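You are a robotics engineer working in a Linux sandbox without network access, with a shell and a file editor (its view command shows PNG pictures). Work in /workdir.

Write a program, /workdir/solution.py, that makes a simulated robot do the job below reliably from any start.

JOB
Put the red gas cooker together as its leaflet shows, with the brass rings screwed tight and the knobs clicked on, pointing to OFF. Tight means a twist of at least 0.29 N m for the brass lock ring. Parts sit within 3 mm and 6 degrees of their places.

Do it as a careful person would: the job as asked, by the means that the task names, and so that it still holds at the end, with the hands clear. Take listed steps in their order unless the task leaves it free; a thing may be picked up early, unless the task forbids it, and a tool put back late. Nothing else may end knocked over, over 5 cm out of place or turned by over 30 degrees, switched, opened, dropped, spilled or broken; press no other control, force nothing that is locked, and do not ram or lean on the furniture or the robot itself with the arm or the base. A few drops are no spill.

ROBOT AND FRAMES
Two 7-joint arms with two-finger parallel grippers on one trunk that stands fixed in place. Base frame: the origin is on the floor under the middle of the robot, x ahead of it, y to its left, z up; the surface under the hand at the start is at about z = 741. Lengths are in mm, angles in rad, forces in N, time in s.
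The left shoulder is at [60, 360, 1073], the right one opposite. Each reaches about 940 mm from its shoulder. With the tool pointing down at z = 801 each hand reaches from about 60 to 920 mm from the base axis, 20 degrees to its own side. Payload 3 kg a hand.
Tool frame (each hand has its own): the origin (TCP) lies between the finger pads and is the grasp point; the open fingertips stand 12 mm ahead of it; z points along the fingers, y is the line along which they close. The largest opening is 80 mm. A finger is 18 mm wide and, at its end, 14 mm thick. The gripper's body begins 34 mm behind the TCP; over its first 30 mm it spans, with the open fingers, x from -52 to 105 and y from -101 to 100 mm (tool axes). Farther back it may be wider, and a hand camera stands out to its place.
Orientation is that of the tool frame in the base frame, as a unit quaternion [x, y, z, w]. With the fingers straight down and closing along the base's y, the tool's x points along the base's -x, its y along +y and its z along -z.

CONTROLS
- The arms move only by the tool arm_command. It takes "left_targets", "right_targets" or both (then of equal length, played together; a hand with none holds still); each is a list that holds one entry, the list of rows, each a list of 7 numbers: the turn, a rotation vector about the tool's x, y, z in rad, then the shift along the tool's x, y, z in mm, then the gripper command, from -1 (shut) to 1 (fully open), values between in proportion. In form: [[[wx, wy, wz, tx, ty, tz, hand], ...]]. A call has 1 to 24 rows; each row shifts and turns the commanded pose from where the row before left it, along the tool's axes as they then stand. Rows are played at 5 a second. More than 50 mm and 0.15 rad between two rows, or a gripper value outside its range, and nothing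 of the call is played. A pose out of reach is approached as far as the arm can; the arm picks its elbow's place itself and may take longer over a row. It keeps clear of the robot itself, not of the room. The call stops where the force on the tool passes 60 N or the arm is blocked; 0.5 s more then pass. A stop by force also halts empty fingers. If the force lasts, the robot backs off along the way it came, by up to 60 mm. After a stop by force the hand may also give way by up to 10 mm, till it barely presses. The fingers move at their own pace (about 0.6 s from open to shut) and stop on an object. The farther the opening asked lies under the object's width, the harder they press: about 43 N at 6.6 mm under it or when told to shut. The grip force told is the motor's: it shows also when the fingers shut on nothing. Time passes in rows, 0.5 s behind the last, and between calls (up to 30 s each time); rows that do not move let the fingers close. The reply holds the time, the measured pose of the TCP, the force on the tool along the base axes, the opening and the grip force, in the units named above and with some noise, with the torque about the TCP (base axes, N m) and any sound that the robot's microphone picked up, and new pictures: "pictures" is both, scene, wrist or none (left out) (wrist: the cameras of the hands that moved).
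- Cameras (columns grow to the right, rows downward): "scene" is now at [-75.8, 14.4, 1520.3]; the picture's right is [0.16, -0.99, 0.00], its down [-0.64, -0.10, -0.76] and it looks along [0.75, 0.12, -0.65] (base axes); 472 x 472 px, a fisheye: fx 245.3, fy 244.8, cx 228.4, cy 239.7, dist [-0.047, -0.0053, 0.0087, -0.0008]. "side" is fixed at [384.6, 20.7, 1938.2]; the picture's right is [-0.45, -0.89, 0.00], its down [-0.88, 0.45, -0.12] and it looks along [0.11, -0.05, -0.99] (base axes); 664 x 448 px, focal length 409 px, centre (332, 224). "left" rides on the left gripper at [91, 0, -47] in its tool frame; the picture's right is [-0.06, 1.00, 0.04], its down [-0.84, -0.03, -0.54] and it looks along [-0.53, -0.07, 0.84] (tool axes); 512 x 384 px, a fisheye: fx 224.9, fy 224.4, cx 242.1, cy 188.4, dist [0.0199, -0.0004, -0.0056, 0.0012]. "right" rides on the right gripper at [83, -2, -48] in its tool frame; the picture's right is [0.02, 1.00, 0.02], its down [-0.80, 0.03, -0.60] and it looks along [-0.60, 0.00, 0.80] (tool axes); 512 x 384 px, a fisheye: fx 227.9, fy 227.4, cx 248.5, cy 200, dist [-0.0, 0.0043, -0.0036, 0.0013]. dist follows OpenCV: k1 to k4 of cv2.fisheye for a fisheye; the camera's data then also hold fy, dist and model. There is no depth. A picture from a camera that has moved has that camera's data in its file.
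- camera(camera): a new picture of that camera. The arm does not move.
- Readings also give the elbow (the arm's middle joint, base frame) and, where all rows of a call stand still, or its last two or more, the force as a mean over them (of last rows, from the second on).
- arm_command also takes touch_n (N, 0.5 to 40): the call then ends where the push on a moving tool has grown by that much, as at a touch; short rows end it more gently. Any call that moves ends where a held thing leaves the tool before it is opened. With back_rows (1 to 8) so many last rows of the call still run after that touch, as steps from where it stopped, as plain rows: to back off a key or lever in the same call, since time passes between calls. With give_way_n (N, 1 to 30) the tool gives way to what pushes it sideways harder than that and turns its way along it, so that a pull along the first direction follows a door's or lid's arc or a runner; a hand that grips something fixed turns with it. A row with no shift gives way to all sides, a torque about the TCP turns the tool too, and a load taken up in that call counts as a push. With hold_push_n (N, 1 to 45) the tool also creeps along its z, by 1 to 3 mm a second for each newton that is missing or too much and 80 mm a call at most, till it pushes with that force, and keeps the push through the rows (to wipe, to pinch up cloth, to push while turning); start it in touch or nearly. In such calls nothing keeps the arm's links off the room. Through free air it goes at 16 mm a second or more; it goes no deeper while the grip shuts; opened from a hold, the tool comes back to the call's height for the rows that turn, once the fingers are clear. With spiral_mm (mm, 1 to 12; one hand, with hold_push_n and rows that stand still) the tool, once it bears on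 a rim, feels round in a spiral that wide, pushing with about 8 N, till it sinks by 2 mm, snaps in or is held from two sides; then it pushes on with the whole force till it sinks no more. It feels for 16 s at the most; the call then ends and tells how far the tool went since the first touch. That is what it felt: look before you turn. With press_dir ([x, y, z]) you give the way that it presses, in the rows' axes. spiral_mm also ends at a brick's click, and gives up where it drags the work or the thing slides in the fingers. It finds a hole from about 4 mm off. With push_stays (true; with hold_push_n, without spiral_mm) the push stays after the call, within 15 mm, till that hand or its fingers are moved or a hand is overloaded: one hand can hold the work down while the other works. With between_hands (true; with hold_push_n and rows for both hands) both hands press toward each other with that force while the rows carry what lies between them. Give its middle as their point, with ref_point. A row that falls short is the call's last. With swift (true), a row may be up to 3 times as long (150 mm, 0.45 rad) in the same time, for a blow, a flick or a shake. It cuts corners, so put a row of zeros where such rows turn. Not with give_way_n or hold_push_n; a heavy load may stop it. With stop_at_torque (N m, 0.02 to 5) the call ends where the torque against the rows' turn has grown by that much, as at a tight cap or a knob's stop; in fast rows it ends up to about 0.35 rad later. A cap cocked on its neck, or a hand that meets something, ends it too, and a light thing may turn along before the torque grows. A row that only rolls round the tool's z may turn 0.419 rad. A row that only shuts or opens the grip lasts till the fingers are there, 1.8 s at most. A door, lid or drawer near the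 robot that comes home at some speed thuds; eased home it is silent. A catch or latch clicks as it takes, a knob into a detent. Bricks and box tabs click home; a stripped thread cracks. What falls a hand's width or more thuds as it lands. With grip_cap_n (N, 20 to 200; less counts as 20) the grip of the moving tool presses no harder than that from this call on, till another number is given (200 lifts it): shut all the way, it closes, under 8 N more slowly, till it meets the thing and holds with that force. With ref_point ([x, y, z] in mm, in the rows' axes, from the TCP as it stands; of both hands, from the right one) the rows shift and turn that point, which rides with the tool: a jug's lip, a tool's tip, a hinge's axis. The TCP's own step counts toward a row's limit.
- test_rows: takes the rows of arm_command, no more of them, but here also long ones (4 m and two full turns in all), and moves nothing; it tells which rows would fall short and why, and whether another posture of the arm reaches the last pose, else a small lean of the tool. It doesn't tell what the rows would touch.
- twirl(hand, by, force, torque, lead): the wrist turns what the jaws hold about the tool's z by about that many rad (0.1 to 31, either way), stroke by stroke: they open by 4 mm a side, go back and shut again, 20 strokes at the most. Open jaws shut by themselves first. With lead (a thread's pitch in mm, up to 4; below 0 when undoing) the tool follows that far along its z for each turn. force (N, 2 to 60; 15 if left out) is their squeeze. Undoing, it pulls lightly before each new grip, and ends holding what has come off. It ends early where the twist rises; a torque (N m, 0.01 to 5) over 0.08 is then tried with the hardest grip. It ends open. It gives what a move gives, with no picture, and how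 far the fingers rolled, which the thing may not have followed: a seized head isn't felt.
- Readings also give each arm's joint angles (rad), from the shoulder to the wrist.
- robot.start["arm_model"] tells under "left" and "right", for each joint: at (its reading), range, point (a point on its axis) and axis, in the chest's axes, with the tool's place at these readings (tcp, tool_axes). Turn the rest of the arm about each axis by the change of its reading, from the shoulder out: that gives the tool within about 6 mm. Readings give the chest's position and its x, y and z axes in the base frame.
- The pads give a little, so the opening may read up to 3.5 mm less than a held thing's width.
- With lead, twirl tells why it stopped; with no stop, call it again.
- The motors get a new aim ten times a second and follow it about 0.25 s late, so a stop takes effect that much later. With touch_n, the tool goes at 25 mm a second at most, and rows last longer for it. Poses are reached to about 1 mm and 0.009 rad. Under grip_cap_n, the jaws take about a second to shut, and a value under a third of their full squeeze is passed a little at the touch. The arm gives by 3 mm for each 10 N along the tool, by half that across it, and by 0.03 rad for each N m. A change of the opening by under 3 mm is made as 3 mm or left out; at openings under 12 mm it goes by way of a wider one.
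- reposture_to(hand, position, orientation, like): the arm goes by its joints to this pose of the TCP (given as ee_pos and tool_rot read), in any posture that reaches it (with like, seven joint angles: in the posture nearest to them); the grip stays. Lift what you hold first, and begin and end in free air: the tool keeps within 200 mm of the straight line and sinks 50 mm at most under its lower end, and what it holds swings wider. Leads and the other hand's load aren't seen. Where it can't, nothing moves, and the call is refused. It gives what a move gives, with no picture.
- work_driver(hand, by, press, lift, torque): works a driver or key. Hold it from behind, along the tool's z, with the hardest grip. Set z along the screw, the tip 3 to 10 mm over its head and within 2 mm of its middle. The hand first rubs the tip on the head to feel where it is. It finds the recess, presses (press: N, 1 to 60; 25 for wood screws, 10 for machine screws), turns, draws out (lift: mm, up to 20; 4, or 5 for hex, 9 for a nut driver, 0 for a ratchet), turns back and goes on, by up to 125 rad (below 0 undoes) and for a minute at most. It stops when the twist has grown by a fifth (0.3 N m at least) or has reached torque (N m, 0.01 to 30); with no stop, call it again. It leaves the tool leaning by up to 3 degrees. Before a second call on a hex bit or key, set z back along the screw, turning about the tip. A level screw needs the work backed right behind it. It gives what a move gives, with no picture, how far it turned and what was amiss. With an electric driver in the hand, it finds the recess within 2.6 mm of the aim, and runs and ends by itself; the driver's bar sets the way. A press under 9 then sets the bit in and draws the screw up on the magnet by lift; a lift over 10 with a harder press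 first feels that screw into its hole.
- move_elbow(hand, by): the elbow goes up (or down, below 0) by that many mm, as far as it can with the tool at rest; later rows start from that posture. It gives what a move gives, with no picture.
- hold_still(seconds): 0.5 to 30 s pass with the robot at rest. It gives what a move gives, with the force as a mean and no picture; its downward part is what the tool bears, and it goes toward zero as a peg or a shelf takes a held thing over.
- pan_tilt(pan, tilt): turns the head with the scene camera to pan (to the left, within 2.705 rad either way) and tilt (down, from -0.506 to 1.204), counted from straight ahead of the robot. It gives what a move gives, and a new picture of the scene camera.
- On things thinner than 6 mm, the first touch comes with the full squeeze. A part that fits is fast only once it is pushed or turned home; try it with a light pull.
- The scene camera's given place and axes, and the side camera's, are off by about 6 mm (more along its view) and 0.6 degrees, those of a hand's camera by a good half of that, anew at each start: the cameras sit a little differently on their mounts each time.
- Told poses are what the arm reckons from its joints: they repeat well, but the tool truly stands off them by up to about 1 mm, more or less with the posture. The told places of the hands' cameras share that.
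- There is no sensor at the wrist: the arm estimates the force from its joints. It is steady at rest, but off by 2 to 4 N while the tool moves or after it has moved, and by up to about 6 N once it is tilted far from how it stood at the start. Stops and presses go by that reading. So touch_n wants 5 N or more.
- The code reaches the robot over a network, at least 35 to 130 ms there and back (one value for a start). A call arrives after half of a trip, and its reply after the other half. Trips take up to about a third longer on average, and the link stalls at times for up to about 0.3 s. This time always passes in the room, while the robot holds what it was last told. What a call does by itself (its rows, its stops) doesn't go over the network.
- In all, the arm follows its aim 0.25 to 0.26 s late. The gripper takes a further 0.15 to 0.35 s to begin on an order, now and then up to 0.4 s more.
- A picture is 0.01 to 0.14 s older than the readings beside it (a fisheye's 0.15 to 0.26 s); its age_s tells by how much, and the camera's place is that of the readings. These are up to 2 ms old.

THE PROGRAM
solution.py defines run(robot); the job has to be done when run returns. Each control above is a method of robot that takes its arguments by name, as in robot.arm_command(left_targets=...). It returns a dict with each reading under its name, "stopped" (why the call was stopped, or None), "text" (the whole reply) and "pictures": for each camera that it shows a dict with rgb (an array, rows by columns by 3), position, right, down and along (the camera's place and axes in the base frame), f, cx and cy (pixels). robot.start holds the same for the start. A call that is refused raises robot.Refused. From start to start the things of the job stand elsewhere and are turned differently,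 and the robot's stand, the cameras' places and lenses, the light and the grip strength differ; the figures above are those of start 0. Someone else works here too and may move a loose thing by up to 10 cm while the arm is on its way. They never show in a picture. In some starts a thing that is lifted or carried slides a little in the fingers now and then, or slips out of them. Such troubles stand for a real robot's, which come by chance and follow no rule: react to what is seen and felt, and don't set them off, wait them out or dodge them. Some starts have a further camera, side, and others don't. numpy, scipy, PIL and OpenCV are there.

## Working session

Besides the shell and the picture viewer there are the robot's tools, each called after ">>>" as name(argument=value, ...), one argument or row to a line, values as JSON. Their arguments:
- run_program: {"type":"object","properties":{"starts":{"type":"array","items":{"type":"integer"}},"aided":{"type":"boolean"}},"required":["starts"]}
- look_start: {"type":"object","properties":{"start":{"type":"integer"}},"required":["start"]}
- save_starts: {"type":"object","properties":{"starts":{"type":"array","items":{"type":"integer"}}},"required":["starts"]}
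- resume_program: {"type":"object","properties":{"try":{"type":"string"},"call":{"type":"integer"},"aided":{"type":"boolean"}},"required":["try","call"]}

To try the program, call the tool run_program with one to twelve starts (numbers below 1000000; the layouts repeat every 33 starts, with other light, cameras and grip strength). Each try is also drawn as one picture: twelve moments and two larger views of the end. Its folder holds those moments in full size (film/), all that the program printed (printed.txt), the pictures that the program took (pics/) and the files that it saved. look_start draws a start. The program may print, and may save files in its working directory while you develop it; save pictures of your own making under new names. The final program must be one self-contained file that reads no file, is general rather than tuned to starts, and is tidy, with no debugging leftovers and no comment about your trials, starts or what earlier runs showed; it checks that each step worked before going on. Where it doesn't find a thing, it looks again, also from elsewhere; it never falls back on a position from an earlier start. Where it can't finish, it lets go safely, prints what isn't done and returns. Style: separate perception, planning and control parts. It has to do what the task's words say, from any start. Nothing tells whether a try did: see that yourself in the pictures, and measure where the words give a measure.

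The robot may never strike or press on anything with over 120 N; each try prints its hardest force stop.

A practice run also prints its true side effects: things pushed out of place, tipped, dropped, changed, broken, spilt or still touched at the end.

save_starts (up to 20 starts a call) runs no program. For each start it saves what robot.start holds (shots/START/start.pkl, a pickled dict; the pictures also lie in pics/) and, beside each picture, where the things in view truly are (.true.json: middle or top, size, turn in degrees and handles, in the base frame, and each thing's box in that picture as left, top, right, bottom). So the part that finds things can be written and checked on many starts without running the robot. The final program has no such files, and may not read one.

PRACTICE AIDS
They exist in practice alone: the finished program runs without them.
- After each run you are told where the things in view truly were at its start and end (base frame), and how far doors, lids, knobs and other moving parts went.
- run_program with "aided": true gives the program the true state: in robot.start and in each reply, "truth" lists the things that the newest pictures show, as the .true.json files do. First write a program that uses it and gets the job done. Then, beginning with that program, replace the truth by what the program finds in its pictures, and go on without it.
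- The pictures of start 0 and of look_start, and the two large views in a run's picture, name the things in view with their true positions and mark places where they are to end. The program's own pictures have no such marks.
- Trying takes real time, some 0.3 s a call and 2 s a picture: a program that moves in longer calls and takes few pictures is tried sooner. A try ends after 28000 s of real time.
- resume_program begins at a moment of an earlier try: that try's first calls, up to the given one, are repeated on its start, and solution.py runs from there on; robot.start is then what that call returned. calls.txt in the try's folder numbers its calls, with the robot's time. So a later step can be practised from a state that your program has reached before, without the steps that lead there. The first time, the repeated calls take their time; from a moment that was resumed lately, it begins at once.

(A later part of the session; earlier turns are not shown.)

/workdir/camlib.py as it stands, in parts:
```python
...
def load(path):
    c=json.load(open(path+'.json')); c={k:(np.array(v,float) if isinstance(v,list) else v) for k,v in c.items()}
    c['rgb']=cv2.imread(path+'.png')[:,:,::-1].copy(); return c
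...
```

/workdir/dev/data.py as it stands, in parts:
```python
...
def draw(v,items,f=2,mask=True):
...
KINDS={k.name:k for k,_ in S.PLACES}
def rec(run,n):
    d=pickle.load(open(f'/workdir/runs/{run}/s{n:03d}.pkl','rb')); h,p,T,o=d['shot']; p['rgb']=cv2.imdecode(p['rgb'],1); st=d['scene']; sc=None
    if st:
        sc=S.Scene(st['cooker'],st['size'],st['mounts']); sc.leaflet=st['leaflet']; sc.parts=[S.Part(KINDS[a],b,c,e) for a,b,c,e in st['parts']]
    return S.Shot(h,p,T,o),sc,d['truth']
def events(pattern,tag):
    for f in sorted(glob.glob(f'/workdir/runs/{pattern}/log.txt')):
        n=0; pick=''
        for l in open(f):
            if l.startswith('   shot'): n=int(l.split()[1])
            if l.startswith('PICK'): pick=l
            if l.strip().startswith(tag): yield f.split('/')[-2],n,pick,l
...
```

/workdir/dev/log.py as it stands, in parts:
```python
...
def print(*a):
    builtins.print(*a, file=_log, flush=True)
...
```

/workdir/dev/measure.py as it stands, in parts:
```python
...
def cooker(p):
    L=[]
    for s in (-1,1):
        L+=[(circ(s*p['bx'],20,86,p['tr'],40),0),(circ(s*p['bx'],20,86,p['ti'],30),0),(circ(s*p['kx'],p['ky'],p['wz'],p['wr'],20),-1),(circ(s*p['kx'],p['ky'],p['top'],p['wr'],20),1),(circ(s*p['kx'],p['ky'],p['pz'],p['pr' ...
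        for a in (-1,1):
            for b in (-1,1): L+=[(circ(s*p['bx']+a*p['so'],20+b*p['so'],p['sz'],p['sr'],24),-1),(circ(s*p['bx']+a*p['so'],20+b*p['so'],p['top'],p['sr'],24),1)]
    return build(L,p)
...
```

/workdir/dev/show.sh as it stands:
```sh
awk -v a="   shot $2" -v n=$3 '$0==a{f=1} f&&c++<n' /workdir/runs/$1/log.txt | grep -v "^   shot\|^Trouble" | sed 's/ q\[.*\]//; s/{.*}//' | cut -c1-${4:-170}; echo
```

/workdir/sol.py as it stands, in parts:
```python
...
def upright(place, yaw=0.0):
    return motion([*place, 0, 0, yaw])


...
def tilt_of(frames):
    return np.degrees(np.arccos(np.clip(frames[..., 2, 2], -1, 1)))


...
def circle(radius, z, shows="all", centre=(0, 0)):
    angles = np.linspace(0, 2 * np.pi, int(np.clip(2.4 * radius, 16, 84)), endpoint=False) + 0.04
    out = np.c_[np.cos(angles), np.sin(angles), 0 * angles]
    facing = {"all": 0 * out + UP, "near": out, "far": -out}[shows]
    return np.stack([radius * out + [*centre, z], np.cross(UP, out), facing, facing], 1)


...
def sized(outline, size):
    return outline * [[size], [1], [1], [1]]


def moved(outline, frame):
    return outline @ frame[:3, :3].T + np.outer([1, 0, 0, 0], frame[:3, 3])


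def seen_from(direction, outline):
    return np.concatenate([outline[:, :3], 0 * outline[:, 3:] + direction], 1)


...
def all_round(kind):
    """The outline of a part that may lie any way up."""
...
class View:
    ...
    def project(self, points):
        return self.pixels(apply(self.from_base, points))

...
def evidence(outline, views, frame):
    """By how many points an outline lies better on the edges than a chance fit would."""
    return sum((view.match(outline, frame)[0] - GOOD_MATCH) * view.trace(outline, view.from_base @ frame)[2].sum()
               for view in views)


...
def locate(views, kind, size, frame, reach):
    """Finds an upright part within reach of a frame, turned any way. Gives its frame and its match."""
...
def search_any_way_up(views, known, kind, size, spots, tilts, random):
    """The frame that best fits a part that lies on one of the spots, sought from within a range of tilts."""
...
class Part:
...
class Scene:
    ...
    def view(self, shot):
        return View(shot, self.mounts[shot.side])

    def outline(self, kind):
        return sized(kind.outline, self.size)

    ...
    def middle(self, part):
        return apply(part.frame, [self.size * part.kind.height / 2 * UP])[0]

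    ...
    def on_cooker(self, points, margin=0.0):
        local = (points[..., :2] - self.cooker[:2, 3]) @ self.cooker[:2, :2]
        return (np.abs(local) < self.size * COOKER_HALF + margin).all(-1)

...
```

>>> run_program(
  starts=[111,112,115,117,119,120,121,122],
  aided=true,
)

```text
start 111: the program ran to its end; ended at 1966 s after 1012 calls; force stops 0; side effects: none; picture: runs/032_start111/film.png
truly, at the start (base frame, mm): gas cooker middle [782.0, -53.0, 792.0], turned -96.0 degrees; drip bowl middle [599.0, 224.0, 756.0], turned 94.0 degrees; large flame spreader middle [502.0, -197.0, 760.0], turned -125.0 degrees; large burner cover middle [405.0, -194.0, 755.0], turned 73.0 degrees; round pot stand middle [881.0, 284.0, 780.0], turned -1.0 degrees; drip bowl middle [623.0, -345.0, 756.0], turned 99.0 degrees; small flame spreader middle [557.0, -78.0, 760.0], turned 55.0 degrees; small burner cover middle [624.0, -51.0, 755.0], turned -52.0 degrees; round pot stand middle [768.0, -378.0, 780.0], turned -91.0 degrees; brass lock ring middle [604.0, 128.0, 756.0], turned 49.0 degrees; cooker knob middle [454.0, 50.0, 762.0], turned -93.0 degrees; brass lock ring middle [573.0, -170.0, 756.0], turned 91.0 degrees; cooker knob middle [664.0, 342.0, 762.0], turned -24.0 degrees; wooden crank grip middle [568.0, 437.0, 769.0], turned 69.0 degrees; brass dome middle [706.0, 384.0, 757.0], turned 91.0 degrees; nylon spacer middle [671.0, 468.0, 758.0], turned -58.0 degrees
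truly, at the end (base frame, mm): gas cooker middle [782.0, -53.0, 792.0], turned -96.0 degrees; drip bowl middle [812.0, 43.0, 811.0], turned -85.0 degrees; large flame spreader middle [812.0, 43.0, 837.0], turned -61.0 degrees; large burner cover middle [813.0, 44.0, 848.0], turned 21.0 degrees; round pot stand middle [812.0, 43.0, 836.0], turned -6.0 degrees; drip bowl middle [793.0, -135.0, 811.0], turned 74.0 degrees; small flame spreader middle [793.0, -135.0, 837.0], turned -175.0 degrees; small burner cover middle [793.0, -136.0, 848.0], turned -42.0 degrees; round pot stand middle [793.0, -136.0, 836.0], turned 174.0 degrees; brass lock ring middle [812.0, 43.0, 814.0], turned -92.0 degrees; cooker knob middle [705.0, -75.0, 821.0], turned -96.0 degrees; brass lock ring middle [793.0, -135.0, 814.0], turned -155.0 degrees; cooker knob middle [714.0, 4.0, 821.0], turned -96.0 degrees; wooden crank grip middle [568.0, 437.0, 769.0], turned 69.0 degrees; nylon spacer middle [671.0, 468.0, 758.0], turned -58.0 degrees; brass dome middle [706.0, 384.0, 757.0], turned 91.0 degrees
TROUBLE dropped drip bowl
TROUBLE dropped drip bowl
TROUBLE dropped lock ring
TROUBLE dropped large flame spreader
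TROUBLE dropped large flame spreader
TROUBLE the large flame spreader lies upside down
TROUBLE dropped large burner cover
TROUBLE dropped knob
TROUBLE dropped knob
TROUBLE dropped pot stand
TROUBLE looks disturbed small burner cover right
TROUBLE the pot stand stopped 12 mm over its seat
The cooker is put together.

start 112: the program ran to its end; ended at 2025 s after 1088 calls; force stops 0; side effects: none; picture: runs/032_start112/film.png
truly, at the start (base frame, mm): gas cooker middle [759.0, -54.0, 787.0], turned -97.0 degrees; drip bowl middle [723.0, 261.0, 752.0], turned 88.0 degrees; large flame spreader middle [580.0, -395.0, 756.0], turned 138.0 degrees; large burner cover middle [583.0, -153.0, 751.0], turned 25.0 degrees; round pot stand middle [867.0, 269.0, 776.0], turned -96.0 degrees; drip bowl middle [461.0, -261.0, 752.0], turned -169.0 degrees; small flame spreader middle [552.0, -301.0, 756.0], turned -157.0 degrees; small burner cover middle [514.0, -127.0, 751.0], turned -79.0 degrees; round pot stand middle [830.0, -358.0, 776.0], turned 10.0 degrees; brass lock ring middle [484.0, 63.0, 752.0], turned 44.0 degrees; cooker knob middle [449.0, 217.0, 758.0], turned 60.0 degrees; brass lock ring middle [521.0, 175.0, 752.0], turned 96.0 degrees; cooker knob middle [587.0, 190.0, 758.0], turned -132.0 degrees; thumb nut middle [722.0, 403.0, 752.0], turned 50.0 degrees; wooden crank grip middle [624.0, 517.0, 764.0], turned 92.0 degrees; brass dome middle [678.0, 511.0, 754.0], turned 57.0 degrees
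truly, at the end (base frame, mm): gas cooker middle [758.0, -53.0, 787.0], turned -97.0 degrees; drip bowl middle [769.0, -132.0, 806.0], turned 72.0 degrees; large flame spreader middle [788.0, 39.0, 830.0], turned 30.0 degrees; large burner cover middle [788.0, 38.0, 841.0], turned -159.0 degrees; round pot stand middle [788.0, 39.0, 829.0], turned -97.0 degrees; drip bowl middle [788.0, 39.0, 806.0], turned 5.0 degrees; small flame spreader middle [769.0, -133.0, 830.0], turned -85.0 degrees; small burner cover middle [770.0, -133.0, 841.0], turned 44.0 degrees; round pot stand middle [768.0, -133.0, 829.0], turned 84.0 degrees; brass lock ring middle [768.0, -132.0, 809.0], turned -115.0 degrees; cooker knob middle [684.0, -74.0, 815.0], turned -97.0 degrees; brass lock ring middle [788.0, 40.0, 809.0], turned 141.0 degrees; cooker knob middle [693.0, 2.0, 815.0], turned -97.0 degrees; wooden crank grip middle [624.0, 517.0, 764.0], turned 92.0 degrees; nylon spacer middle [630.0, 574.0, 754.0], turned -63.0 degrees; brass dome middle [678.0, 511.0, 754.0], turned 57.0 degrees
TROUBLE dropped drip bowl
TROUBLE dropped drip bowl
TROUBLE dropped lock ring
TROUBLE dropped lock ring
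TROUBLE dropped large flame spreader
TROUBLE dropped large flame spreader
TROUBLE dropped large burner cover
TROUBLE dropped large burner cover
TROUBLE looks disturbed large flame spreader left
TROUBLE the large flame spreader does not show on its seat
TROUBLE dropped knob
TROUBLE dropped knob
TROUBLE the knob is not where it was
TROUBLE dropped pot stand
The cooker is put together.

start 115: the program ran to its end; ended at 2948 s after 1462 calls; force stops 0; side effects: none; picture: runs/032_start115/film.png
truly, at the start (base frame, mm): gas cooker middle [752.0, -55.0, 789.0], turned -90.0 degrees; drip bowl middle [622.0, 299.0, 751.0], turned -76.0 degrees; large flame spreader middle [422.0, -120.0, 756.0], turned -2.0 degrees; large burner cover middle [587.0, -14.0, 750.0], turned 86.0 degrees; round pot stand middle [840.0, 278.0, 777.0], turned -168.0 degrees; drip bowl middle [561.0, -382.0, 751.0], turned 97.0 degrees; small flame spreader middle [499.0, -11.0, 756.0], turned -98.0 degrees; small burner cover middle [561.0, -98.0, 750.0], turned 101.0 degrees; round pot stand middle [781.0, -381.0, 777.0], turned -86.0 degrees; brass lock ring middle [431.0, -264.0, 751.0], turned -5.0 degrees; cooker knob middle [416.0, 32.0, 758.0], turned 49.0 degrees; brass lock ring middle [561.0, -275.0, 751.0], turned 5.0 degrees; cooker knob middle [593.0, 98.0, 758.0], turned 170.0 degrees; brass dome middle [614.0, 400.0, 752.0], turned 62.0 degrees; thumb nut middle [688.0, 403.0, 751.0], turned 52.0 degrees; wooden crank grip middle [532.0, 417.0, 763.0], turned 86.0 degrees
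truly, at the end (base frame, mm): gas cooker middle [752.0, -55.0, 789.0], turned -89.0 degrees; drip bowl middle [773.0, 51.0, 810.0], turned -116.0 degrees; large flame spreader middle [773.0, 50.0, 837.0], turned -159.0 degrees; large burner cover middle [772.0, 50.0, 849.0], turned -79.0 degrees; round pot stand middle [772.0, 50.0, 836.0], turned 91.0 degrees; drip bowl middle [774.0, -139.0, 810.0], turned -93.0 degrees; small flame spreader middle [773.0, -139.0, 837.0], turned 57.0 degrees; small burner cover middle [773.0, -139.0, 849.0], turned 135.0 degrees; round pot stand middle [802.0, -457.0, 777.0], turned 34.0 degrees; brass lock ring middle [774.0, -139.0, 813.0], turned -116.0 degrees; cooker knob middle [674.0, -3.0, 820.0], turned -89.0 degrees; brass lock ring middle [772.0, 50.0, 813.0], turned -43.0 degrees; cooker knob middle [675.0, -87.0, 820.0], turned -90.0 degrees; wooden crank grip middle [532.0, 417.0, 763.0], turned 86.0 degrees; brass dome middle [614.0, 400.0, 752.0], turned 62.0 degrees; nylon spacer middle [631.0, 547.0, 753.0], turned -65.0 degrees
rge burner cover
TROUBLE dropped small burner cover
TROUBLE dropped knob
TROUBLE dropped knob
TROUBLE dropped pot stand
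TROUBLE dropped pot stand
TROUBLE the pot stand stopped 5 mm over its seat
TROUBLE the fingers missed the pot stand
TROUBLE the fingers missed the pot stand
TROUBLE the fingers missed the pot stand
TROUBLE the fingers missed the pot stand
TROUBLE the fingers missed the pot stand
TROUBLE the pot stand was not found
TROUBLE the pot stand was not found
The cooker is put together.

start 117: the program ran to its end; ended at 2382 s after 1247 calls; force stops 0; side effects: none; picture: runs/032_start117/film.png
truly, at the start (base frame, mm): gas cooker middle [832.0, -79.0, 792.0], turned -96.0 degrees; drip bowl middle [655.0, 296.0, 754.0], turned 102.0 degrees; large flame spreader middle [636.0, -90.0, 759.0], turned 95.0 degrees; large burner cover middle [684.0, 115.0, 753.0], turned -147.0 degrees; round pot stand middle [846.0, 224.0, 780.0], turned -22.0 degrees; drip bowl middle [585.0, -355.0, 754.0], turned -147.0 degrees; small flame spreader middle [590.0, 106.0, 759.0], turned 78.0 degrees; small burner cover middle [480.0, -119.0, 753.0], turned -126.0 degrees; round pot stand middle [798.0, -393.0, 780.0], turned -93.0 degrees; brass lock ring middle [626.0, 186.0, 754.0], turned 155.0 degrees; cooker knob middle [681.0, 0.0, 761.0], turned -54.0 degrees; brass lock ring middle [561.0, -71.0, 754.0], turned -9.0 degrees; cooker knob middle [676.0, -204.0, 761.0], turned 90.0 degrees; wooden crank grip middle [632.0, 425.0, 766.0], turned 75.0 degrees; brass dome middle [702.0, 388.0, 755.0], turned 46.0 degrees
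truly, at the end (base frame, mm): gas cooker middle [832.0, -78.0, 792.0], turned -96.0 degrees; drip bowl middle [865.0, 24.0, 813.0], turned -56.0 degrees; large flame spreader middle [865.0, 25.0, 840.0], turned -112.0 degrees; large burner cover middle [866.0, 25.0, 853.0], turned -177.0 degrees; round pot stand middle [864.0, 25.0, 839.0], turned -7.0 degrees; drip bowl middle [843.0, -165.0, 813.0], turned -15.0 degrees; small flame spreader middle [844.0, -164.0, 840.0], turned 42.0 degrees; small burner cover middle [844.0, -164.0, 853.0], turned 7.0 degrees; round pot stand middle [785.0, -437.0, 779.0], turned -84.0 degrees; brass lock ring middle [844.0, -165.0, 817.0], turned 118.0 degrees; cooker knob middle [760.0, -17.0, 824.0], turned -96.0 degrees; brass lock ring middle [865.0, 24.0, 817.0], turned 115.0 degrees; cooker knob middle [751.0, -101.0, 824.0], turned -96.0 degrees; wooden crank grip middle [632.0, 425.0, 766.0], turned 75.0 degrees; brass dome middle [702.0, 388.0, 755.0], turned 46.0 degrees; nylon spacer middle [719.0, 517.0, 756.0], turned -72.0 degrees
TROUBLE dropped drip bowl
TROUBLE dropped drip bowl
TROUBLE the fingers missed the drip bowl
TROUBLE dropped lock ring
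TROUBLE dropped lock ring
TROUBLE dropped large flame spreader
TROUBLE dropped large flame spreader
TROUBLE dropped large burner cover
TROUBLE dropped large burner cover
TROUBLE dropped knob
TROUBLE dropped knob
TROUBLE the fingers missed the pot stand
TROUBLE the pot stand was not found
TROUBLE the pot stand was not found
The cooker is put together.

start 119: the program ran to its end; ended at 2524 s after 1192 calls; force stops 0; side effects: none; picture: runs/032_start119/film.png
truly, at the start (base frame, mm): gas cooker middle [775.0, 20.0, 787.0], turned -91.0 degrees; drip bowl middle [501.0, 383.0, 753.0], turned -170.0 degrees; large flame spreader middle [610.0, 10.0, 757.0], turned -178.0 degrees; large burner cover middle [580.0, 230.0, 752.0], turned 150.0 degrees; round pot stand middle [845.0, 338.0, 776.0], turned 23.0 degrees; drip bowl middle [547.0, -259.0, 753.0], turned 79.0 degrees; small flame spreader middle [585.0, -79.0, 757.0], turned 175.0 degrees; small burner cover middle [539.0, -21.0, 752.0], turned 12.0 degrees; round pot stand middle [751.0, -255.0, 776.0], turned -178.0 degrees; brass lock ring middle [437.0, 7.0, 753.0], turned 14.0 degrees; cooker knob middle [609.0, 79.0, 759.0], turned -120.0 degrees; brass lock ring middle [430.0, 81.0, 753.0], turned 66.0 degrees; cooker knob middle [724.0, 313.0, 759.0], turned -161.0 degrees; brass dome middle [658.0, 449.0, 755.0], turned 60.0 degrees; wooden crank grip middle [583.0, 564.0, 766.0], turned 123.0 degrees; nylon spacer middle [656.0, 557.0, 756.0], turned -132.0 degrees
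truly, at the end (base frame, mm): gas cooker middle [776.0, 20.0, 787.0], turned -91.0 degrees; drip bowl middle [797.0, 117.0, 807.0], turned 30.0 degrees; large flame spreader middle [796.0, 116.0, 831.0], turned -159.0 degrees; large burner cover middle [580.0, 230.0, 752.0], turned 150.0 degrees; round pot stand middle [845.0, 338.0, 776.0], turned 23.0 degrees; drip bowl middle [795.0, -57.0, 807.0], turned -112.0 degrees; small flame spreader middle [794.0, -56.0, 831.0], turned -175.0 degrees; small burner cover middle [715.0, -49.0, 806.0], turned 124.0 degrees; round pot stand middle [751.0, -255.0, 776.0], turned -178.0 degrees; brass lock ring middle [797.0, 117.0, 810.0], turned 173.0 degrees; cooker knob middle [579.0, 70.0, 759.0], turned -176.0 degrees; brass lock ring middle [794.0, -57.0, 810.0], turned -14.0 degrees; cooker knob middle [724.0, 313.0, 759.0], turned -161.0 degrees; wooden crank grip middle [583.0, 564.0, 766.0], turned 123.0 degrees; brass dome middle [658.0, 449.0, 755.0], turned 60.0 degrees; nylon spacer middle [656.0, 557.0, 756.0], turned -132.0 degrees
mall burner cover
TROUBLE the fingers met something over the small burner cover
TROUBLE the fingers met something over the small burner cover
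TROUBLE the fingers met something over the small burner cover
TROUBLE the fingers met something over the small burner cover
TROUBLE the fingers met something over the small burner cover
TROUBLE the fingers met something over the small burner cover
Not done: large burner cover (left), small burner cover (right), knob (left), knob (right), pot stand (left),

start 120: the program ran to its end; ended at 1950 s after 1039 calls; force stops 0; side effects: none; picture: runs/032_start120/film.png
truly, at the start (base frame, mm): gas cooker middle [792.0, -33.0, 789.0], turned -91.0 degrees; drip bowl middle [585.0, 351.0, 750.0], turned -74.0 degrees; large flame spreader middle [619.0, -162.0, 755.0], turned 142.0 degrees; large burner cover middle [741.0, 285.0, 749.0], turned 95.0 degrees; round pot stand middle [897.0, 304.0, 776.0], turned -79.0 degrees; drip bowl middle [676.0, -321.0, 750.0], turned 67.0 degrees; small flame spreader middle [570.0, 1.0, 755.0], turned -18.0 degrees; small burner cover middle [399.0, 98.0, 749.0], turned -15.0 degrees; round pot stand middle [844.0, -338.0, 776.0], turned -84.0 degrees; brass lock ring middle [646.0, 19.0, 750.0], turned -113.0 degrees; cooker knob middle [641.0, -85.0, 757.0], turned 162.0 degrees; brass lock ring middle [525.0, -64.0, 750.0], turned -45.0 degrees; cooker knob middle [597.0, 104.0, 757.0], turned 108.0 degrees
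truly, at the end (base frame, mm): gas cooker middle [793.0, -35.0, 789.0], turned -91.0 degrees; drip bowl middle [813.0, -121.0, 810.0], turned -104.0 degrees; large flame spreader middle [816.0, 72.0, 837.0], turned 119.0 degrees; large burner cover middle [816.0, 72.0, 850.0], turned -126.0 degrees; round pot stand middle [816.0, 73.0, 836.0], turned -91.0 degrees; drip bowl middle [817.0, 73.0, 810.0], turned 88.0 degrees; small flame spreader middle [812.0, -120.0, 837.0], turned -9.0 degrees; small burner cover middle [813.0, -119.0, 850.0], turned 3.0 degrees; round pot stand middle [812.0, -121.0, 836.0], turned -91.0 degrees; brass lock ring middle [816.0, 72.0, 813.0], turned -28.0 degrees; cooker knob middle [714.0, 20.0, 820.0], turned -90.0 degrees; brass lock ring middle [812.0, -120.0, 813.0], turned 88.0 degrees; cooker knob middle [713.0, -65.0, 820.0], turned -91.0 degrees; wooden crank grip middle [545.0, 502.0, 761.0], turned 108.0 degrees; nylon spacer middle [659.0, 589.0, 752.0], turned -142.0 degrees; brass dome middle [696.0, 436.0, 751.0], turned 45.0 degrees
TROUBLE dropped drip bowl
TROUBLE dropped drip bowl
TROUBLE the lock ring is not where it was
TROUBLE dropped large flame spreader
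TROUBLE dropped large flame spreader
TROUBLE the large flame spreader lies upside down
TROUBLE dropped small burner cover
TROUBLE dropped small burner cover
TROUBLE dropped knob
TROUBLE dropped knob
TROUBLE dropped pot stand
TROUBLE dropped pot stand
TROUBLE the cooker is not where it was
The cooker is put together.

start 121: the program ran to its end; ended at 2250 s after 1166 calls; force stops 0; side effects: none; picture: runs/032_start121/film.png
truly, at the start (base frame, mm): gas cooker middle [796.0, 71.0, 782.0], turned -96.0 degrees; drip bowl middle [607.0, 370.0, 748.0], turned -83.0 degrees; large flame spreader middle [507.0, 233.0, 752.0], turned 82.0 degrees; large burner cover middle [599.0, -67.0, 747.0], turned 147.0 degrees; round pot stand middle [846.0, 367.0, 772.0], turned -111.0 degrees; drip bowl middle [569.0, -229.0, 748.0], turned 6.0 degrees; small flame spreader middle [448.0, 132.0, 752.0], turned 19.0 degrees; small burner cover middle [606.0, 44.0, 747.0], turned 93.0 degrees; round pot stand middle [764.0, -254.0, 772.0], turned -28.0 degrees; brass lock ring middle [622.0, 115.0, 748.0], turned -64.0 degrees; cooker knob middle [549.0, 96.0, 754.0], turned -110.0 degrees; brass lock ring middle [566.0, 210.0, 748.0], turned 173.0 degrees; cooker knob middle [434.0, 60.0, 754.0], turned -145.0 degrees; wooden crank grip middle [661.0, 568.0, 761.0], turned 127.0 degrees; brass dome middle [707.0, 502.0, 750.0], turned 98.0 degrees
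truly, at the end (base frame, mm): gas cooker middle [796.0, 71.0, 782.0], turned -96.0 degrees; drip bowl middle [807.0, -7.0, 802.0], turned -19.0 degrees; large flame spreader middle [825.0, 164.0, 826.0], turned -64.0 degrees; large burner cover middle [826.0, 164.0, 837.0], turned 161.0 degrees; round pot stand middle [826.0, 164.0, 825.0], turned -97.0 degrees; drip bowl middle [825.0, 164.0, 802.0], turned 29.0 degrees; small flame spreader middle [807.0, -7.0, 826.0], turned 176.0 degrees; small burner cover middle [807.0, -7.0, 837.0], turned 121.0 degrees; round pot stand middle [806.0, -7.0, 825.0], turned -7.0 degrees; brass lock ring middle [806.0, -7.0, 804.0], turned 177.0 degrees; cooker knob middle [722.0, 50.0, 811.0], turned -96.0 degrees; brass lock ring middle [825.0, 164.0, 804.0], turned -36.0 degrees; cooker knob middle [731.0, 126.0, 811.0], turned -96.0 degrees; wooden crank grip middle [661.0, 568.0, 761.0], turned 127.0 degrees; brass dome middle [707.0, 502.0, 750.0], turned 98.0 degrees; nylon spacer middle [650.0, 651.0, 751.0], turned -107.0 degrees
TROUBLE dropped drip bowl
TROUBLE dropped drip bowl
TROUBLE dropped lock ring
TROUBLE dropped lock ring
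TROUBLE dropped small flame spreader
TROUBLE the small flame spreader is not where it was
TROUBLE dropped small flame spreader
TROUBLE dropped small burner cover
TROUBLE dropped knob
TROUBLE dropped knob
TROUBLE dropped pot stand
TROUBLE dropped pot stand
The cooker is put together.

start 122: the program ran to its end; ended at 1519 s after 780 calls; force stops 0; side effects: none; picture: runs/032_start122/film.png
truly, at the start (base frame, mm): gas cooker middle [776.0, -57.0, 776.0], turned -85.0 degrees; drip bowl middle [491.0, 164.0, 738.0], turned 64.0 degrees; large flame spreader middle [537.0, -163.0, 743.0], turned 84.0 degrees; large burner cover middle [607.0, -102.0, 737.0], turned 102.0 degrees; round pot stand middle [842.0, 257.0, 764.0], turned -80.0 degrees; drip bowl middle [572.0, -432.0, 738.0], turned 127.0 degrees; small flame spreader middle [555.0, -240.0, 743.0], turned -160.0 degrees; small burner cover middle [474.0, -71.0, 737.0], turned 52.0 degrees; round pot stand middle [834.0, -372.0, 764.0], turned -90.0 degrees; brass lock ring middle [513.0, -7.0, 738.0], turned 158.0 degrees; cooker knob middle [674.0, 198.0, 745.0], turned -110.0 degrees; brass lock ring middle [635.0, -236.0, 738.0], turned -149.0 degrees; cooker knob middle [661.0, 274.0, 745.0], turned 111.0 degrees; thumb nut middle [683.0, 387.0, 738.0], turned 62.0 degrees; brass dome middle [591.0, 430.0, 739.0], turned 77.0 degrees; wooden crank grip middle [510.0, 504.0, 750.0], turned 39.0 degrees
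truly, at the end (base frame, mm): gas cooker middle [775.0, -57.0, 776.0], turned -85.0 degrees; drip bowl middle [804.0, -140.0, 798.0], turned -74.0 degrees; large flame spreader middle [787.0, 50.0, 825.0], turned 121.0 degrees; large burner cover middle [787.0, 50.0, 837.0], turned 111.0 degrees; round pot stand middle [787.0, 50.0, 824.0], turned 4.0 degrees; drip bowl middle [788.0, 51.0, 798.0], turned -79.0 degrees; small flame spreader middle [804.0, -140.0, 825.0], turned -54.0 degrees; small burner cover middle [804.0, -140.0, 837.0], turned -174.0 degrees; round pot stand middle [803.0, -139.0, 824.0], turned -86.0 degrees; brass lock ring middle [788.0, 50.0, 801.0], turned -14.0 degrees; cooker knob middle [700.0, -95.0, 808.0], turned -86.0 degrees; brass lock ring middle [803.0, -140.0, 801.0], turned 159.0 degrees; cooker knob middle [693.0, -11.0, 808.0], turned -85.0 degrees; wooden crank grip middle [510.0, 504.0, 750.0], turned 39.0 degrees; nylon spacer middle [574.0, 537.0, 740.0], turned -97.0 degrees; brass dome middle [591.0, 430.0, 739.0], turned 77.0 degrees
TROUBLE dropped lock ring
TROUBLE dropped lock ring
TROUBLE dropped small flame spreader
TROUBLE dropped small flame spreader
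TROUBLE dropped large burner cover
TROUBLE dropped large burner cover
TROUBLE dropped pot stand
TROUBLE dropped pot stand
The cooker is put together.
```

```bash
cd /workdir/dev && python story.py '032_start11[579]' 700 | grep "stand\|19 cover"; grep -n "IDENT pot\|^PICK pot\|TROUBLE.*pot\|PART pot" ../runs/032_start117/log.txt | cut -c1-200
```

```text
15 stand p DROP #247@? i5 p DROP #271@? I274(e1117,T30) p stop #284@? I287(e1116,T34) p i I307(e1199,T7) p missed #316@? I319(e1198,T7) p missed #329@? I332(e1198,T7) p missed #341@48,-401,-27/T180 I344(e14,T9) p missed #353@46,-413,-27/T180 I356(e15,T9) p missed #365@46,-413,-27/T180 i5 NOTFOUND i5 NOTFOUND SKIP
17 stand p missed #238@-7,-372,-28/T17 i5 p i5 NOTFOUND i5 NOTFOUND SKIP
19 cover p DROP #135@-60,-80,6/T0 I138(e1,T20) p met #147@-60,-80,6/T0 I150(e1,T28) p met #159@-59,-81,6/T0 I162(e1,T17) p met #171@-60,-80,6/T0 I174(e1,T20) p met #183@-60,-80,6/T0 I186(e1,T28) p met #195@-60,-81,6/T0 I198(e1,T20) p met #207@-60,-80,6/T0 I210(e1,T16) p met #219@-60,-80,6/T0 I222(e1,T25) p met #231@-60,-81,6/T0 I234(e1,T20) p met #243@-60,-80,6/T0 I246(e2,T15) p met #255@-60,-80,6/T0 I258(e1,T26) p met #267@-60,-80,6/T0 I270(e1,T18) p met #279@-60,-79,7/T0 I282(e1,T24) p met #291@-60,-80,7/T0 I294(e2,T25) p met #303@-60,-81,7/T0 I306(e1,T26) p met #315@-60,-79,7/T0 I318(e1,T16) p met #327@-60,-80,7/T0 I330(e1,T29) p met
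1218:IDENT pot stand [783.7 -412.2 746.7] [796.9 -441.7 787.7] T10 loose TRUE [('[846.0 224.0 780.0]', 0), ('[797.0 -442.0 779.0]', 17)]
1219:PICK pot stand right [753.2 -410.4 823.5 -131.6 2.5 -1.8] [801.1 -199.0 874.4 -51.4 12.0 -0.0] 0.08 t 1953.0
1222:  PART pot stand True [0.51] [0.3 2.3 0.1 -0.0 -0.0 0.0] -132.0 TRUE d[-4.3 -3.3 -40.8] yaw 4.0 tilt 17
1227:TROUBLE the fingers missed the pot stand
1261:IDENT pot stand [772.0 -423.8 746.7] False TRUE [('[846.0 224.0 780.0]', 0), ('[785.0 -437.0 779.0]', 17)]
1271:IDENT pot stand [850.5 -467.6 746.7] False TRUE [('[846.0 224.0 780.0]', 0), ('[785.0 -437.0 779.0]', 17)]
1281:IDENT pot stand [843.6 -348.9 750.5] False TRUE [('[846.0 224.0 780.0]', 0), ('[785.0 -437.0 779.0]', 17)]
1291:IDENT pot stand [721.4 -422.9 746.7] False TRUE [('[846.0 224.0 780.0]', 0), ('[785.0 -437.0 779.0]', 17)]
1301:IDENT pot stand [845.2 -506.0 746.7] False TRUE [('[846.0 224.0 780.0]', 0), ('[785.0 -437.0 779.0]', 17)]
1303:PICK pot stand left [824.1 274.1 815.7 23.3 32.0 -0.0] [831.2 66.7 875.6 38.6 32.0 0.0] 0.68 t 2097.8
1306:  PART pot stand True [0.72] [0.6 1.1 0.2 -0.0 0.0 -0.2] 23.1 TRUE d[0.2 -1.3 0.3] yaw 68.0 tilt 0
1353:IDENT pot stand [732.5 -403.6 746.7] False TRUE [('[864.0 25.0 839.0]', 0), ('[785.0 -437.0 779.0]', 17)]
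1362:IDENT pot stand [863.6 -359.0 750.1] False TRUE [('[864.0 25.0 839.0]', 0), ('[785.0 -437.0 779.0]', 17)]
1371:IDENT pot stand [850.1 -500.5 746.7] False TRUE [('[864.0 25.0 839.0]', 0), ('[785.0 -437.0 779.0]', 17)]
1380:IDENT pot stand [806.7 -195.2 809.0] False TRUE [('[864.0 25.0 839.0]', 0), ('[785.0 -437.0 779.0]', 17)]
1389:IDENT pot stand [661.7 -256.7 751.1] False TRUE [('[864.0 25.0 839.0]', 0), ('[785.0 -437.0 779.0]', 17)]
1390:TROUBLE the pot stand was not found
1423:IDENT pot stand [723.5 -424.7 746.7] False TRUE [('[864.0 25.0 839.0]', 0), ('[785.0 -437.0 779.0]', 17)]
1432:IDENT pot stand [849.8 -495.5 746.7] False TRUE [('[864.0 25.0 839.0]', 0), ('[785.0 -437.0 779.0]', 17)]
1441:IDENT pot stand [879.9 -334.5 749.1] False TRUE [('[864.0 25.0 839.0]', 0), ('[785.0 -437.0 779.0]', 17)]
1450:IDENT pot stand [890.2 -137.4 799.1] False TRUE [('[864.0 25.0 839.0]', 0), ('[785.0 -437.0 779.0]', 17)]
1459:IDENT pot stand [960.2 -269.5 754.1] False TRUE [('[864.0 25.0 839.0]', 0), ('[785.0 -437.0 779.0]', 17)]
1460:TROUBLE the pot stand was not found
```

```bash
cd /workdir/dev && sh show.sh 032_start119 138 24 220; cat > t_v.py <<'E'
from data import *
run,n=sys.argv[1],int(sys.argv[2])
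sc=rec(run,n+1)[1]; part=sc.parts[-1]; ims=[]
for k in range(n-2,n+2):
    v=sc.view(rec(run,k)[0]); c=v.project(sc.middle(part)[None])[0]*4
    for items in ([],[(S.sized(S.all_round(part.kind),sc.size),part.frame)]):
        im=draw(v,items,4,False); ims.append(cv2.getRectSubPix(im,(360,360),(float(c[0]),float(c[1]))))
cv2.imwrite('/tmp/v.png',np.vstack([np.hstack(ims[0::2]),np.hstack(ims[1::2])])[...,::-1])
E
python t_v.py 032_start119 138
```

```text
   band (0, 35) q 0.86 ev 79 T13 [714.7 -48.4 804.9] colour True
   band (35, 80) q 0.85 ev 79 T20 [714.3 -48.7 805.6] colour True
   band (100, 180) q 0.72 ev 68 T178 [714.7 -48.5 803.6] colour True
  SEAT small burner cover right [0.59, 0.67] [1.2 -0.9 -2.0 -14.0 -3.3 0.0] TRUE d[-78.8 7.7 -36.8] yaw 214.0 tilt 0
IDENT small burner cover [739.3 -48.3 812.0] [714.3 -48.7 805.6] T20 loose TRUE [('[715.0 -49.0 806.0]', 0)]
PICK small burner cover right [714.6 -48.3 810.2 -30.0 0.0 20.0] [520.0 0.0 760.3 -30.0 0.0 0.0] 1.28 t 1272.7
   1294.1 r to [714.6 -48.3 865.2 -30.0 0.0 20.0] e [0.9 -0.1 -0.5 0.1 0.2 0.1] F [0.9 2.7 1.2] Tz 0.01 w 53.6/53  
  PART small burner cover True [0.44] [2.5 0.3 -0.1 -0.0 0.0 -0.0] -30.0 TRUE d[-2.6 -1.1 -0.1] yaw 214.0 tilt 0
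   1296.1 r to [712.1 -57.4 836.3 -30.0 -0.0 20.0] e [-0.2 0.3 0.3 0.0 0.3 0.1] F [0.2 2.9 1.2] Tz 0.01 w 53.6/53   
   1298.0 r to [716.9 -49.2 810.2 -30.0 -0.0 20.0] e [-2.2 -4.7 15.5 0.1 -0.0 -0.3] F [1.2 3.1 1.1] Tz 0.04 w 53.6/53   stopped in row 6 (right hand): the force on the tool changed by as much as was asked; the commanded 
  FORGET small burner cover [716.6 -49.6 805.6]
TROUBLE the fingers met something over the small burner cover
   1298.8 r to [714.7 -53.9 825.7 -29.9 -0.0 19.7] e [0.0 -0.1 0.0 0.0 -0.0 0.1] F [1.3 3.1 1.1] Tz 0.04 w 53.6/53  
   1299.6 r to [714.7 -53.9 825.7 -29.9 -0.0 19.7] e [-0.1 -0.1 0.0 0.0 -0.0 0.1] F [1.3 3.0 1.0] Tz 0.04 w 53.6/54   
   1301.6 r to [714.7 -53.9 875.7 -29.9 -0.0 19.7] e [-0.6 -0.6 -0.2 0.0 0.0 0.0] F [-0.5 3.8 -0.5] Tz -0.08 w 53.6/54   
   1307.8 r to [430.0 -480.0 1060.0 -180.0 0.0 0.0] e [-1.4 -0.3 -2.4 0.1 0.1 -0.2] F [0.5 1.1 -0.2] Tz 0.11 w 53.6/54  
   1309.6 l to [500.0 445.0 1000.0 180.0 0.0 0.0] e [0.3 -0.3 0.0 0.1 0.0 0.1] F [-1.4 0.4 1.2] Tz -0.01 w 79.6/80  
   1312.8 l to [500.0 145.0 1000.0 180.0 0.0 0.0] e [-0.7 0.1 -0.5 -0.3 0.0 -0.1] F [-0.8 0.6 0.8] Tz 0.05 w 79.6/80  
   1315.8 l to [750.0 165.0 1000.0 170.0 0.0 0.0] e [-0.2 1.0 -0.5 0.2 0.1 0.0] F [-0.1 -1.2 0.4] Tz -0.01 w 79.6/80  
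```

View /tmp/v.png

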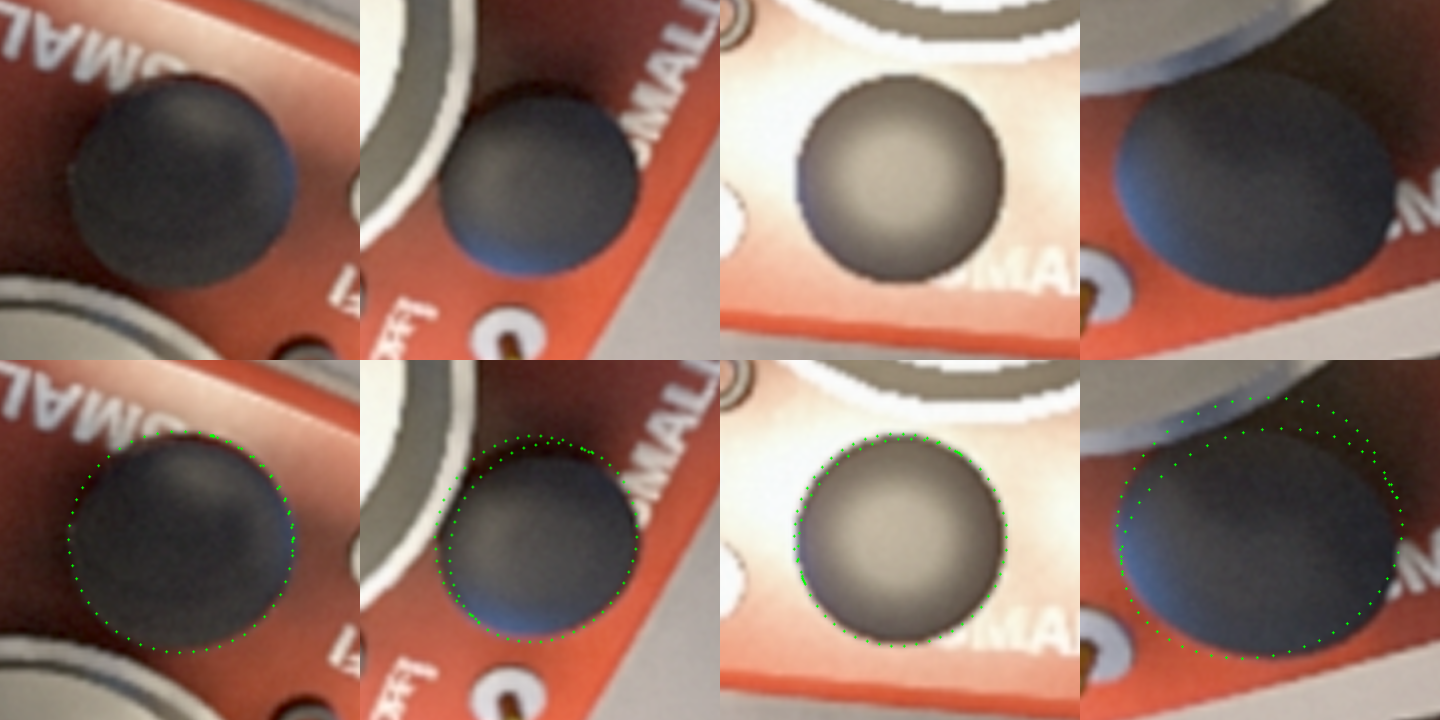

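```bash
cd /workdir/dev && cat t_id.py; grep "^PICK small burner" ../runs/032_start119/log.txt | cut -c1-130 | head -12; ls -d ../runs/* | sed 's/.*runs.//; s/_.*//' | uniq -c
```

```text
from data import *
E=list(events(sys.argv[1],'IDENT')); seen={}
for run,n,pick,l in E[int(sys.argv[2])::2]:
    name=l[6:l.index('[')].strip(); k=KINDS[name]; sh,sc,T=rec(run,n); spots=pickle.load(open(f'/workdir/runs/{run}/spots{n:03d}.pkl','rb')).astype(float)
    if sys.argv[3:] and k.family not in sys.argv[3]: continue
    others=[sc.middle(p) for p in sc.parts if p.kind is k]; T=sum((rec(run,n-i)[2] for i in range(3)),[])
    T=[t for t in T if t['name'].endswith(name) and all(np.linalg.norm(t['centre']-o)>9 for o in others) and np.linalg.norm(spots[:,:2]-t['centre'][:2],axis=1).min()<4]
    t=T[0] if T else None; key=(run,name,t and tuple(t['centre'])); seen[key]=seen.get(key,0)+1
    if seen[key]>2: continue
    ok=sc.identify([rec(run,n-i)[0] for i in range(3)],k,spots); p=sc.parts[-1]
    e=np.linalg.norm(sc.middle(p)-t['centre']) if ok and t else 99; dt=abs(S.tilt_of(p.frame)-(min(t['tilt'],180-t['tilt']) if k is S.RING else t['tilt'])) if t else 0
    print('.' if ok and e<4 and dt<7 else '-' if not ok and not t else f"\n{run[-2:]} {n} {name} true {t and t['tilt']} got {ok and round(S.tilt_of(p.frame))} e{e:.0f} ",end='',flush=True)
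PICK small burner cover right [538.4 -20.5 762.7 -150.0 22.0 -0.0] [793.9 -56.1 853.7 9.3 22.0 0.0] 0.23 t 1202.7
PICK small burner cover right [714.6 -48.3 810.2 -30.0 0.0 20.0] [520.0 0.0 760.3 -30.0 0.0 0.0] 1.28 t 1272.7
PICK small burner cover right [714.8 -48.2 809.6 -210.0 0.0 -20.0] [520.0 0.0 760.3 -210.0 0.0 0.0] 1.72 t 1349.0
PICK small burner cover left [714.9 -48.0 806.6 170.0 -12.0 -10.0] [520.0 0.0 760.3 165.0 0.0 0.0] 1.39 t 1451.2
PICK small burner cover left [714.8 -48.0 809.6 -40.0 20.0 20.0] [520.0 0.0 762.6 0.0 20.0 0.0] 1.7 t 1529.4
PICK small burner cover right [714.8 -48.3 813.1 -170.0 0.0 -20.0] [460.0 -40.0 762.6 -165.0 20.0 0.0] 1.94 t 1590.0
PICK small burner cover left [714.8 -48.1 809.6 140.0 -12.0 -20.0] [520.0 0.0 762.6 180.0 -20.0 0.0] 1.75 t 1689.0
PICK small burner cover left [714.9 -47.9 806.7 -10.0 20.0 10.0] [520.0 0.0 762.6 0.0 20.0 0.0] 1.62 t 1763.8
PICK small burner cover right [714.9 -48.3 809.6 -210.0 0.0 -20.0] [520.0 0.0 760.3 -210.0 0.0 0.0] 1.93 t 1823.7
PICK small burner cover right [714.9 -48.1 806.9 -20.0 32.0 10.0] [520.0 0.0 762.6 0.0 20.0 0.0] 1.8 t 1899.8
PICK small burner cover left [715.2 -48.0 806.0 170.0 -12.0 -10.0] [520.0 0.0 760.3 165.0 0.0 0.0] 1.86 t 1989.7
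PICK small burner cover right [714.9 -48.3 810.1 -30.0 0.0 20.0] [520.0 0.0 760.3 -30.0 0.0 0.0] 2.0 t 2043.6
     12 027
     10 028
     12 029
     12 030
     10 031
      8 032
```

```bash
cd /workdir/dev && cat > t_cv.py <<'E'
from data import *
E=list(events(sys.argv[1],'IDENT')); seen={}
old=S.all_round
def new(kind):
    o=old(kind)
    if kind.family!='cover': return o
    n=len(S.circle(kind.radius,0)); o=o.copy(); o[:n]=S.seen_from(S.UP,S.circle(kind.radius,kind.barrel,'far')); return o
for run,n,pick,l in E[int(sys.argv[2])::2]:
    name=l[6:l.index('[')].strip(); k=KINDS[name]
    if k.family not in sys.argv[3]: continue
    sh,sc,T=rec(run,n); spots=pickle.load(open(f'/workdir/runs/{run}/spots{n:03d}.pkl','rb')).astype(float)
    others=[sc.middle(p) for p in sc.parts if p.kind is k]; T=sum((rec(run,n-i)[2] for i in range(3)),[])
    T=[t for t in T if t['name'].endswith(name) and all(np.linalg.norm(t['centre']-o)>9 for o in others) and np.linalg.norm(spots[:,:2]-t['centre'][:2],axis=1).min()<4]
    if not T: continue
    t=T[0]; key=(run,name,tuple(np.round(np.array(t['centre'])/5))); seen[key]=seen.get(key,0)+1
    if seen[key]>2: continue
    views=[sc.view(rec(run,n-i)[0]) for i in range(3)]
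    known=np.concatenate([S.moved(S.sized(np.r_[S.COOKER_OUTLINE,S.COOKER_RIM],sc.size),sc.cooker)]+[S.moved(sc.outline(p.kind),p.frame) for p in sc.parts])
    s=f"{run[1:3]}_{run[-2:]} {n} T{t['tilt']}"
    for f in (old,new):
        S.all_round=f; o=S.sized(f(k),sc.size)
        F=[S.search_any_way_up(views,known,k,sc.size,spots,tl,sc.random) for tl in k.tilts]
        b=max(F,key=lambda F:S.evidence(o,views,F)); c=sc.middle(S.Part(k,b))
        F.append(S.locate(views,k,sc.size,S.upright([*c[:2],sc.cooker[2,3] if sc.on_cooker(c) else sc.table]),3)[0])
        s+=' | '+' '.join('%.0f:%.0f'%(S.tilt_of(x),S.evidence(o,views,x)) for x in F)
    print(s,flush=True)
E
(python t_cv.py '0[23]*' 0 cover > /tmp/a0 &  python t_cv.py '0[23]*' 1 cover > /tmp/a1; wait); cat /tmp/a0 /tmp/a1 | sort -k3.2n
```

```text
28_67 119 T180 | 6:82 19:81 179:109 0:81 | 2:64 29:57 178:110 0:63
28_67 131 T180 | 12:77 22:78 178:105 0:75 | 1:62 30:58 178:107 0:58
28_67 153 T180 | 6:81 18:82 177:104 0:75 | 3:62 30:57 177:104 0:60
28_67 179 T180 | 19:84 25:79 178:110 0:83 | 1:61 31:58 178:109 0:65
28_67 88 T36 | 36:38 36:38 120:7 0:-61 | 37:31 37:29 101:6 0:-42
28_70 184 T4 | 3:80 35:56 177:57 0:81 | 2:58 28:44 177:56 0:60
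28_70 196 T0 | 2:78 21:52 154:36 0:13 | 3:64 34:38 156:37 0:10
28_73 122 T23 | 24:27 26:26 157:-21 0:-27 | 24:20 26:22 156:-18 0:-19
28_73 153 T180 | 2:67 25:55 178:99 0:63 | 1:51 28:52 178:99 0:51
28_73 165 T180 | 2:91 18:87 178:121 0:87 | 1:70 27:60 178:120 0:69
28_84 152 T0 | 5:87 17:88 180:83 0:91 | 1:70 29:65 180:82 0:71
28_84 164 T0 | 15:46 15:48 179:26 0:12 | 2:57 51:24 164:23 0:9
28_85 132 T10 | 13:81 12:79 169:48 0:56 | 12:59 26:56 169:48 0:42
28_87 125 T180 | 2:72 23:71 178:102 0:71 | 1:59 23:60 177:100 0:58
28_87 147 T120 | 45:36 60:54 119:71 0:-14 | 61:57 61:58 119:69 0:-6
28_87 169 T180 | 0:79 3:78 178:111 0:77 | 1:65 25:58 179:112 0:63
30_07 58 T0 | 3:97 16:100 176:97 0:99 | 3:81 26:79 176:98 0:80
30_09 99 T1 | 9:-52 47:-11 116:-49 0:-104 | 9:-45 60:-12 92:-16 0:-40
31_12 121 T0 | 6:90 22:82 169:67 0:98 | 2:72 26:56 169:67 0:78
31_13 153 T3 | 3:85 9:82 177:50 0:81 | 6:67 27:52 177:56 0:64
31_13 168 T180 | 1:111 1:110 179:136 0:108 | 2:81 2:80 179:135 0:78
31_13 180 T180 | 1:86 12:72 178:125 0:88 | 0:71 12:72 178:125 0:70
31_14 127 T0 | 1:69 6:75 178:50 0:66 | 4:58 26:51 178:47 0:53
31_14 139 T154 | 26:45 26:44 153:72 0:-20 | 26:38 26:40 153:70 0:-6
31_15 135 T12 | 12:106 31:61 168:59 0:-66 | 12:91 12:91 168:60 0:-63
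31_15 149 T0 | 2:142 2:142 178:96 0:144 | 1:110 1:111 174:100 0:110
31_16 171 T12 | 12:87 12:85 168:42 0:63 | 25:66 25:65 168:43 0:53
31_16 192 T0 | 1:72 3:68 157:27 0:4 | 1:67 14:58 126:-8 0:-8
31_17 168 T0 | 2:82 16:98 177:91 0:82 | 3:73 28:76 177:91 0:72
31_17 180 T0 | 2:82 24:90 178:92 0:81 | 2:73 27:76 179:88 0:73
31_17 192 T0 | 5:86 24:84 179:92 0:83 | 2:74 28:77 180:91 0:74
31_17 204 T0 | 3:83 25:89 176:88 0:83 | 5:77 26:76 175:90 0:73
31_17 228 T0 | 3:53 24:67 175:61 0:54 | 3:51 26:52 175:60 0:50
31_17 249 T0 | 1:80 1:79 179:66 0:81 | 1:65 1:63 179:70 0:64
31_18 127 T19 | 19:87 19:79 162:40 0:36 | 19:69 18:70 162:41 0:30
31_19 190 T24 | 25:46 30:28 169:-11 0:7 | 25:38 25:37 155:7 0:6
31_19 282 T180 | 1:83 4:80 178:119 0:75 | 1:69 22:51 177:119 0:65
31_19 318 T40 | 33:90 39:87 146:42 0:-13 | 30:65 43:68 147:42 0:-18
31_20 108 T17 | 16:84 16:83 164:47 0:61 | 17:65 30:52 164:47 0:46
32_11 136 T3 | 4:103 19:84 176:69 0:104 | 2:82 4:78 176:71 0:85
32_12 137 T7 | 8:97 8:95 172:46 0:58 | 8:69 19:68 172:48 0:43
32_15 178 T68 | 20:-50 49:-3 114:25 0:-110 | 24:-25 65:26 112:36 0:-82
32_17 160 T0 | 0:114 39:25 180:70 0:2 | 0:90 35:14 180:70 0:-10
32_17 172 T0 | 1:110 41:38 179:64 0:-7 | 1:87 29:27 179:65 0:-14
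32_19 138 T0 | 13:78 28:79 178:67 0:67 | 1:63 28:62 178:68 0:57
32_19 150 T0 | 14:77 19:84 179:65 0:73 | 1:66 30:63 165:64 0:65
32_19 162 T0 | 15:72 19:78 166:59 0:66 | 3:62 31:60 165:59 0:58
32_19 174 T0 | 13:75 22:81 166:64 0:66 | 3:63 30:62 166:63 0:58
32_20 145 T0 | 1:73 22:54 179:35 0:-11 | 2:68 21:48 179:40 0:-12
32_20 157 T0 | 1:64 71:-42 179:32 0:-14 | 2:60 1:63 179:32 0:-14
32_22 109 T0 | 1:88 31:31 179:41 0:-28 | 2:82 36:29 169:5 0:-32
32_22 121 T0 | 21:-12 29:27 115:6 0:-6 | 1:71 16:41 111:-34 0:-19
```

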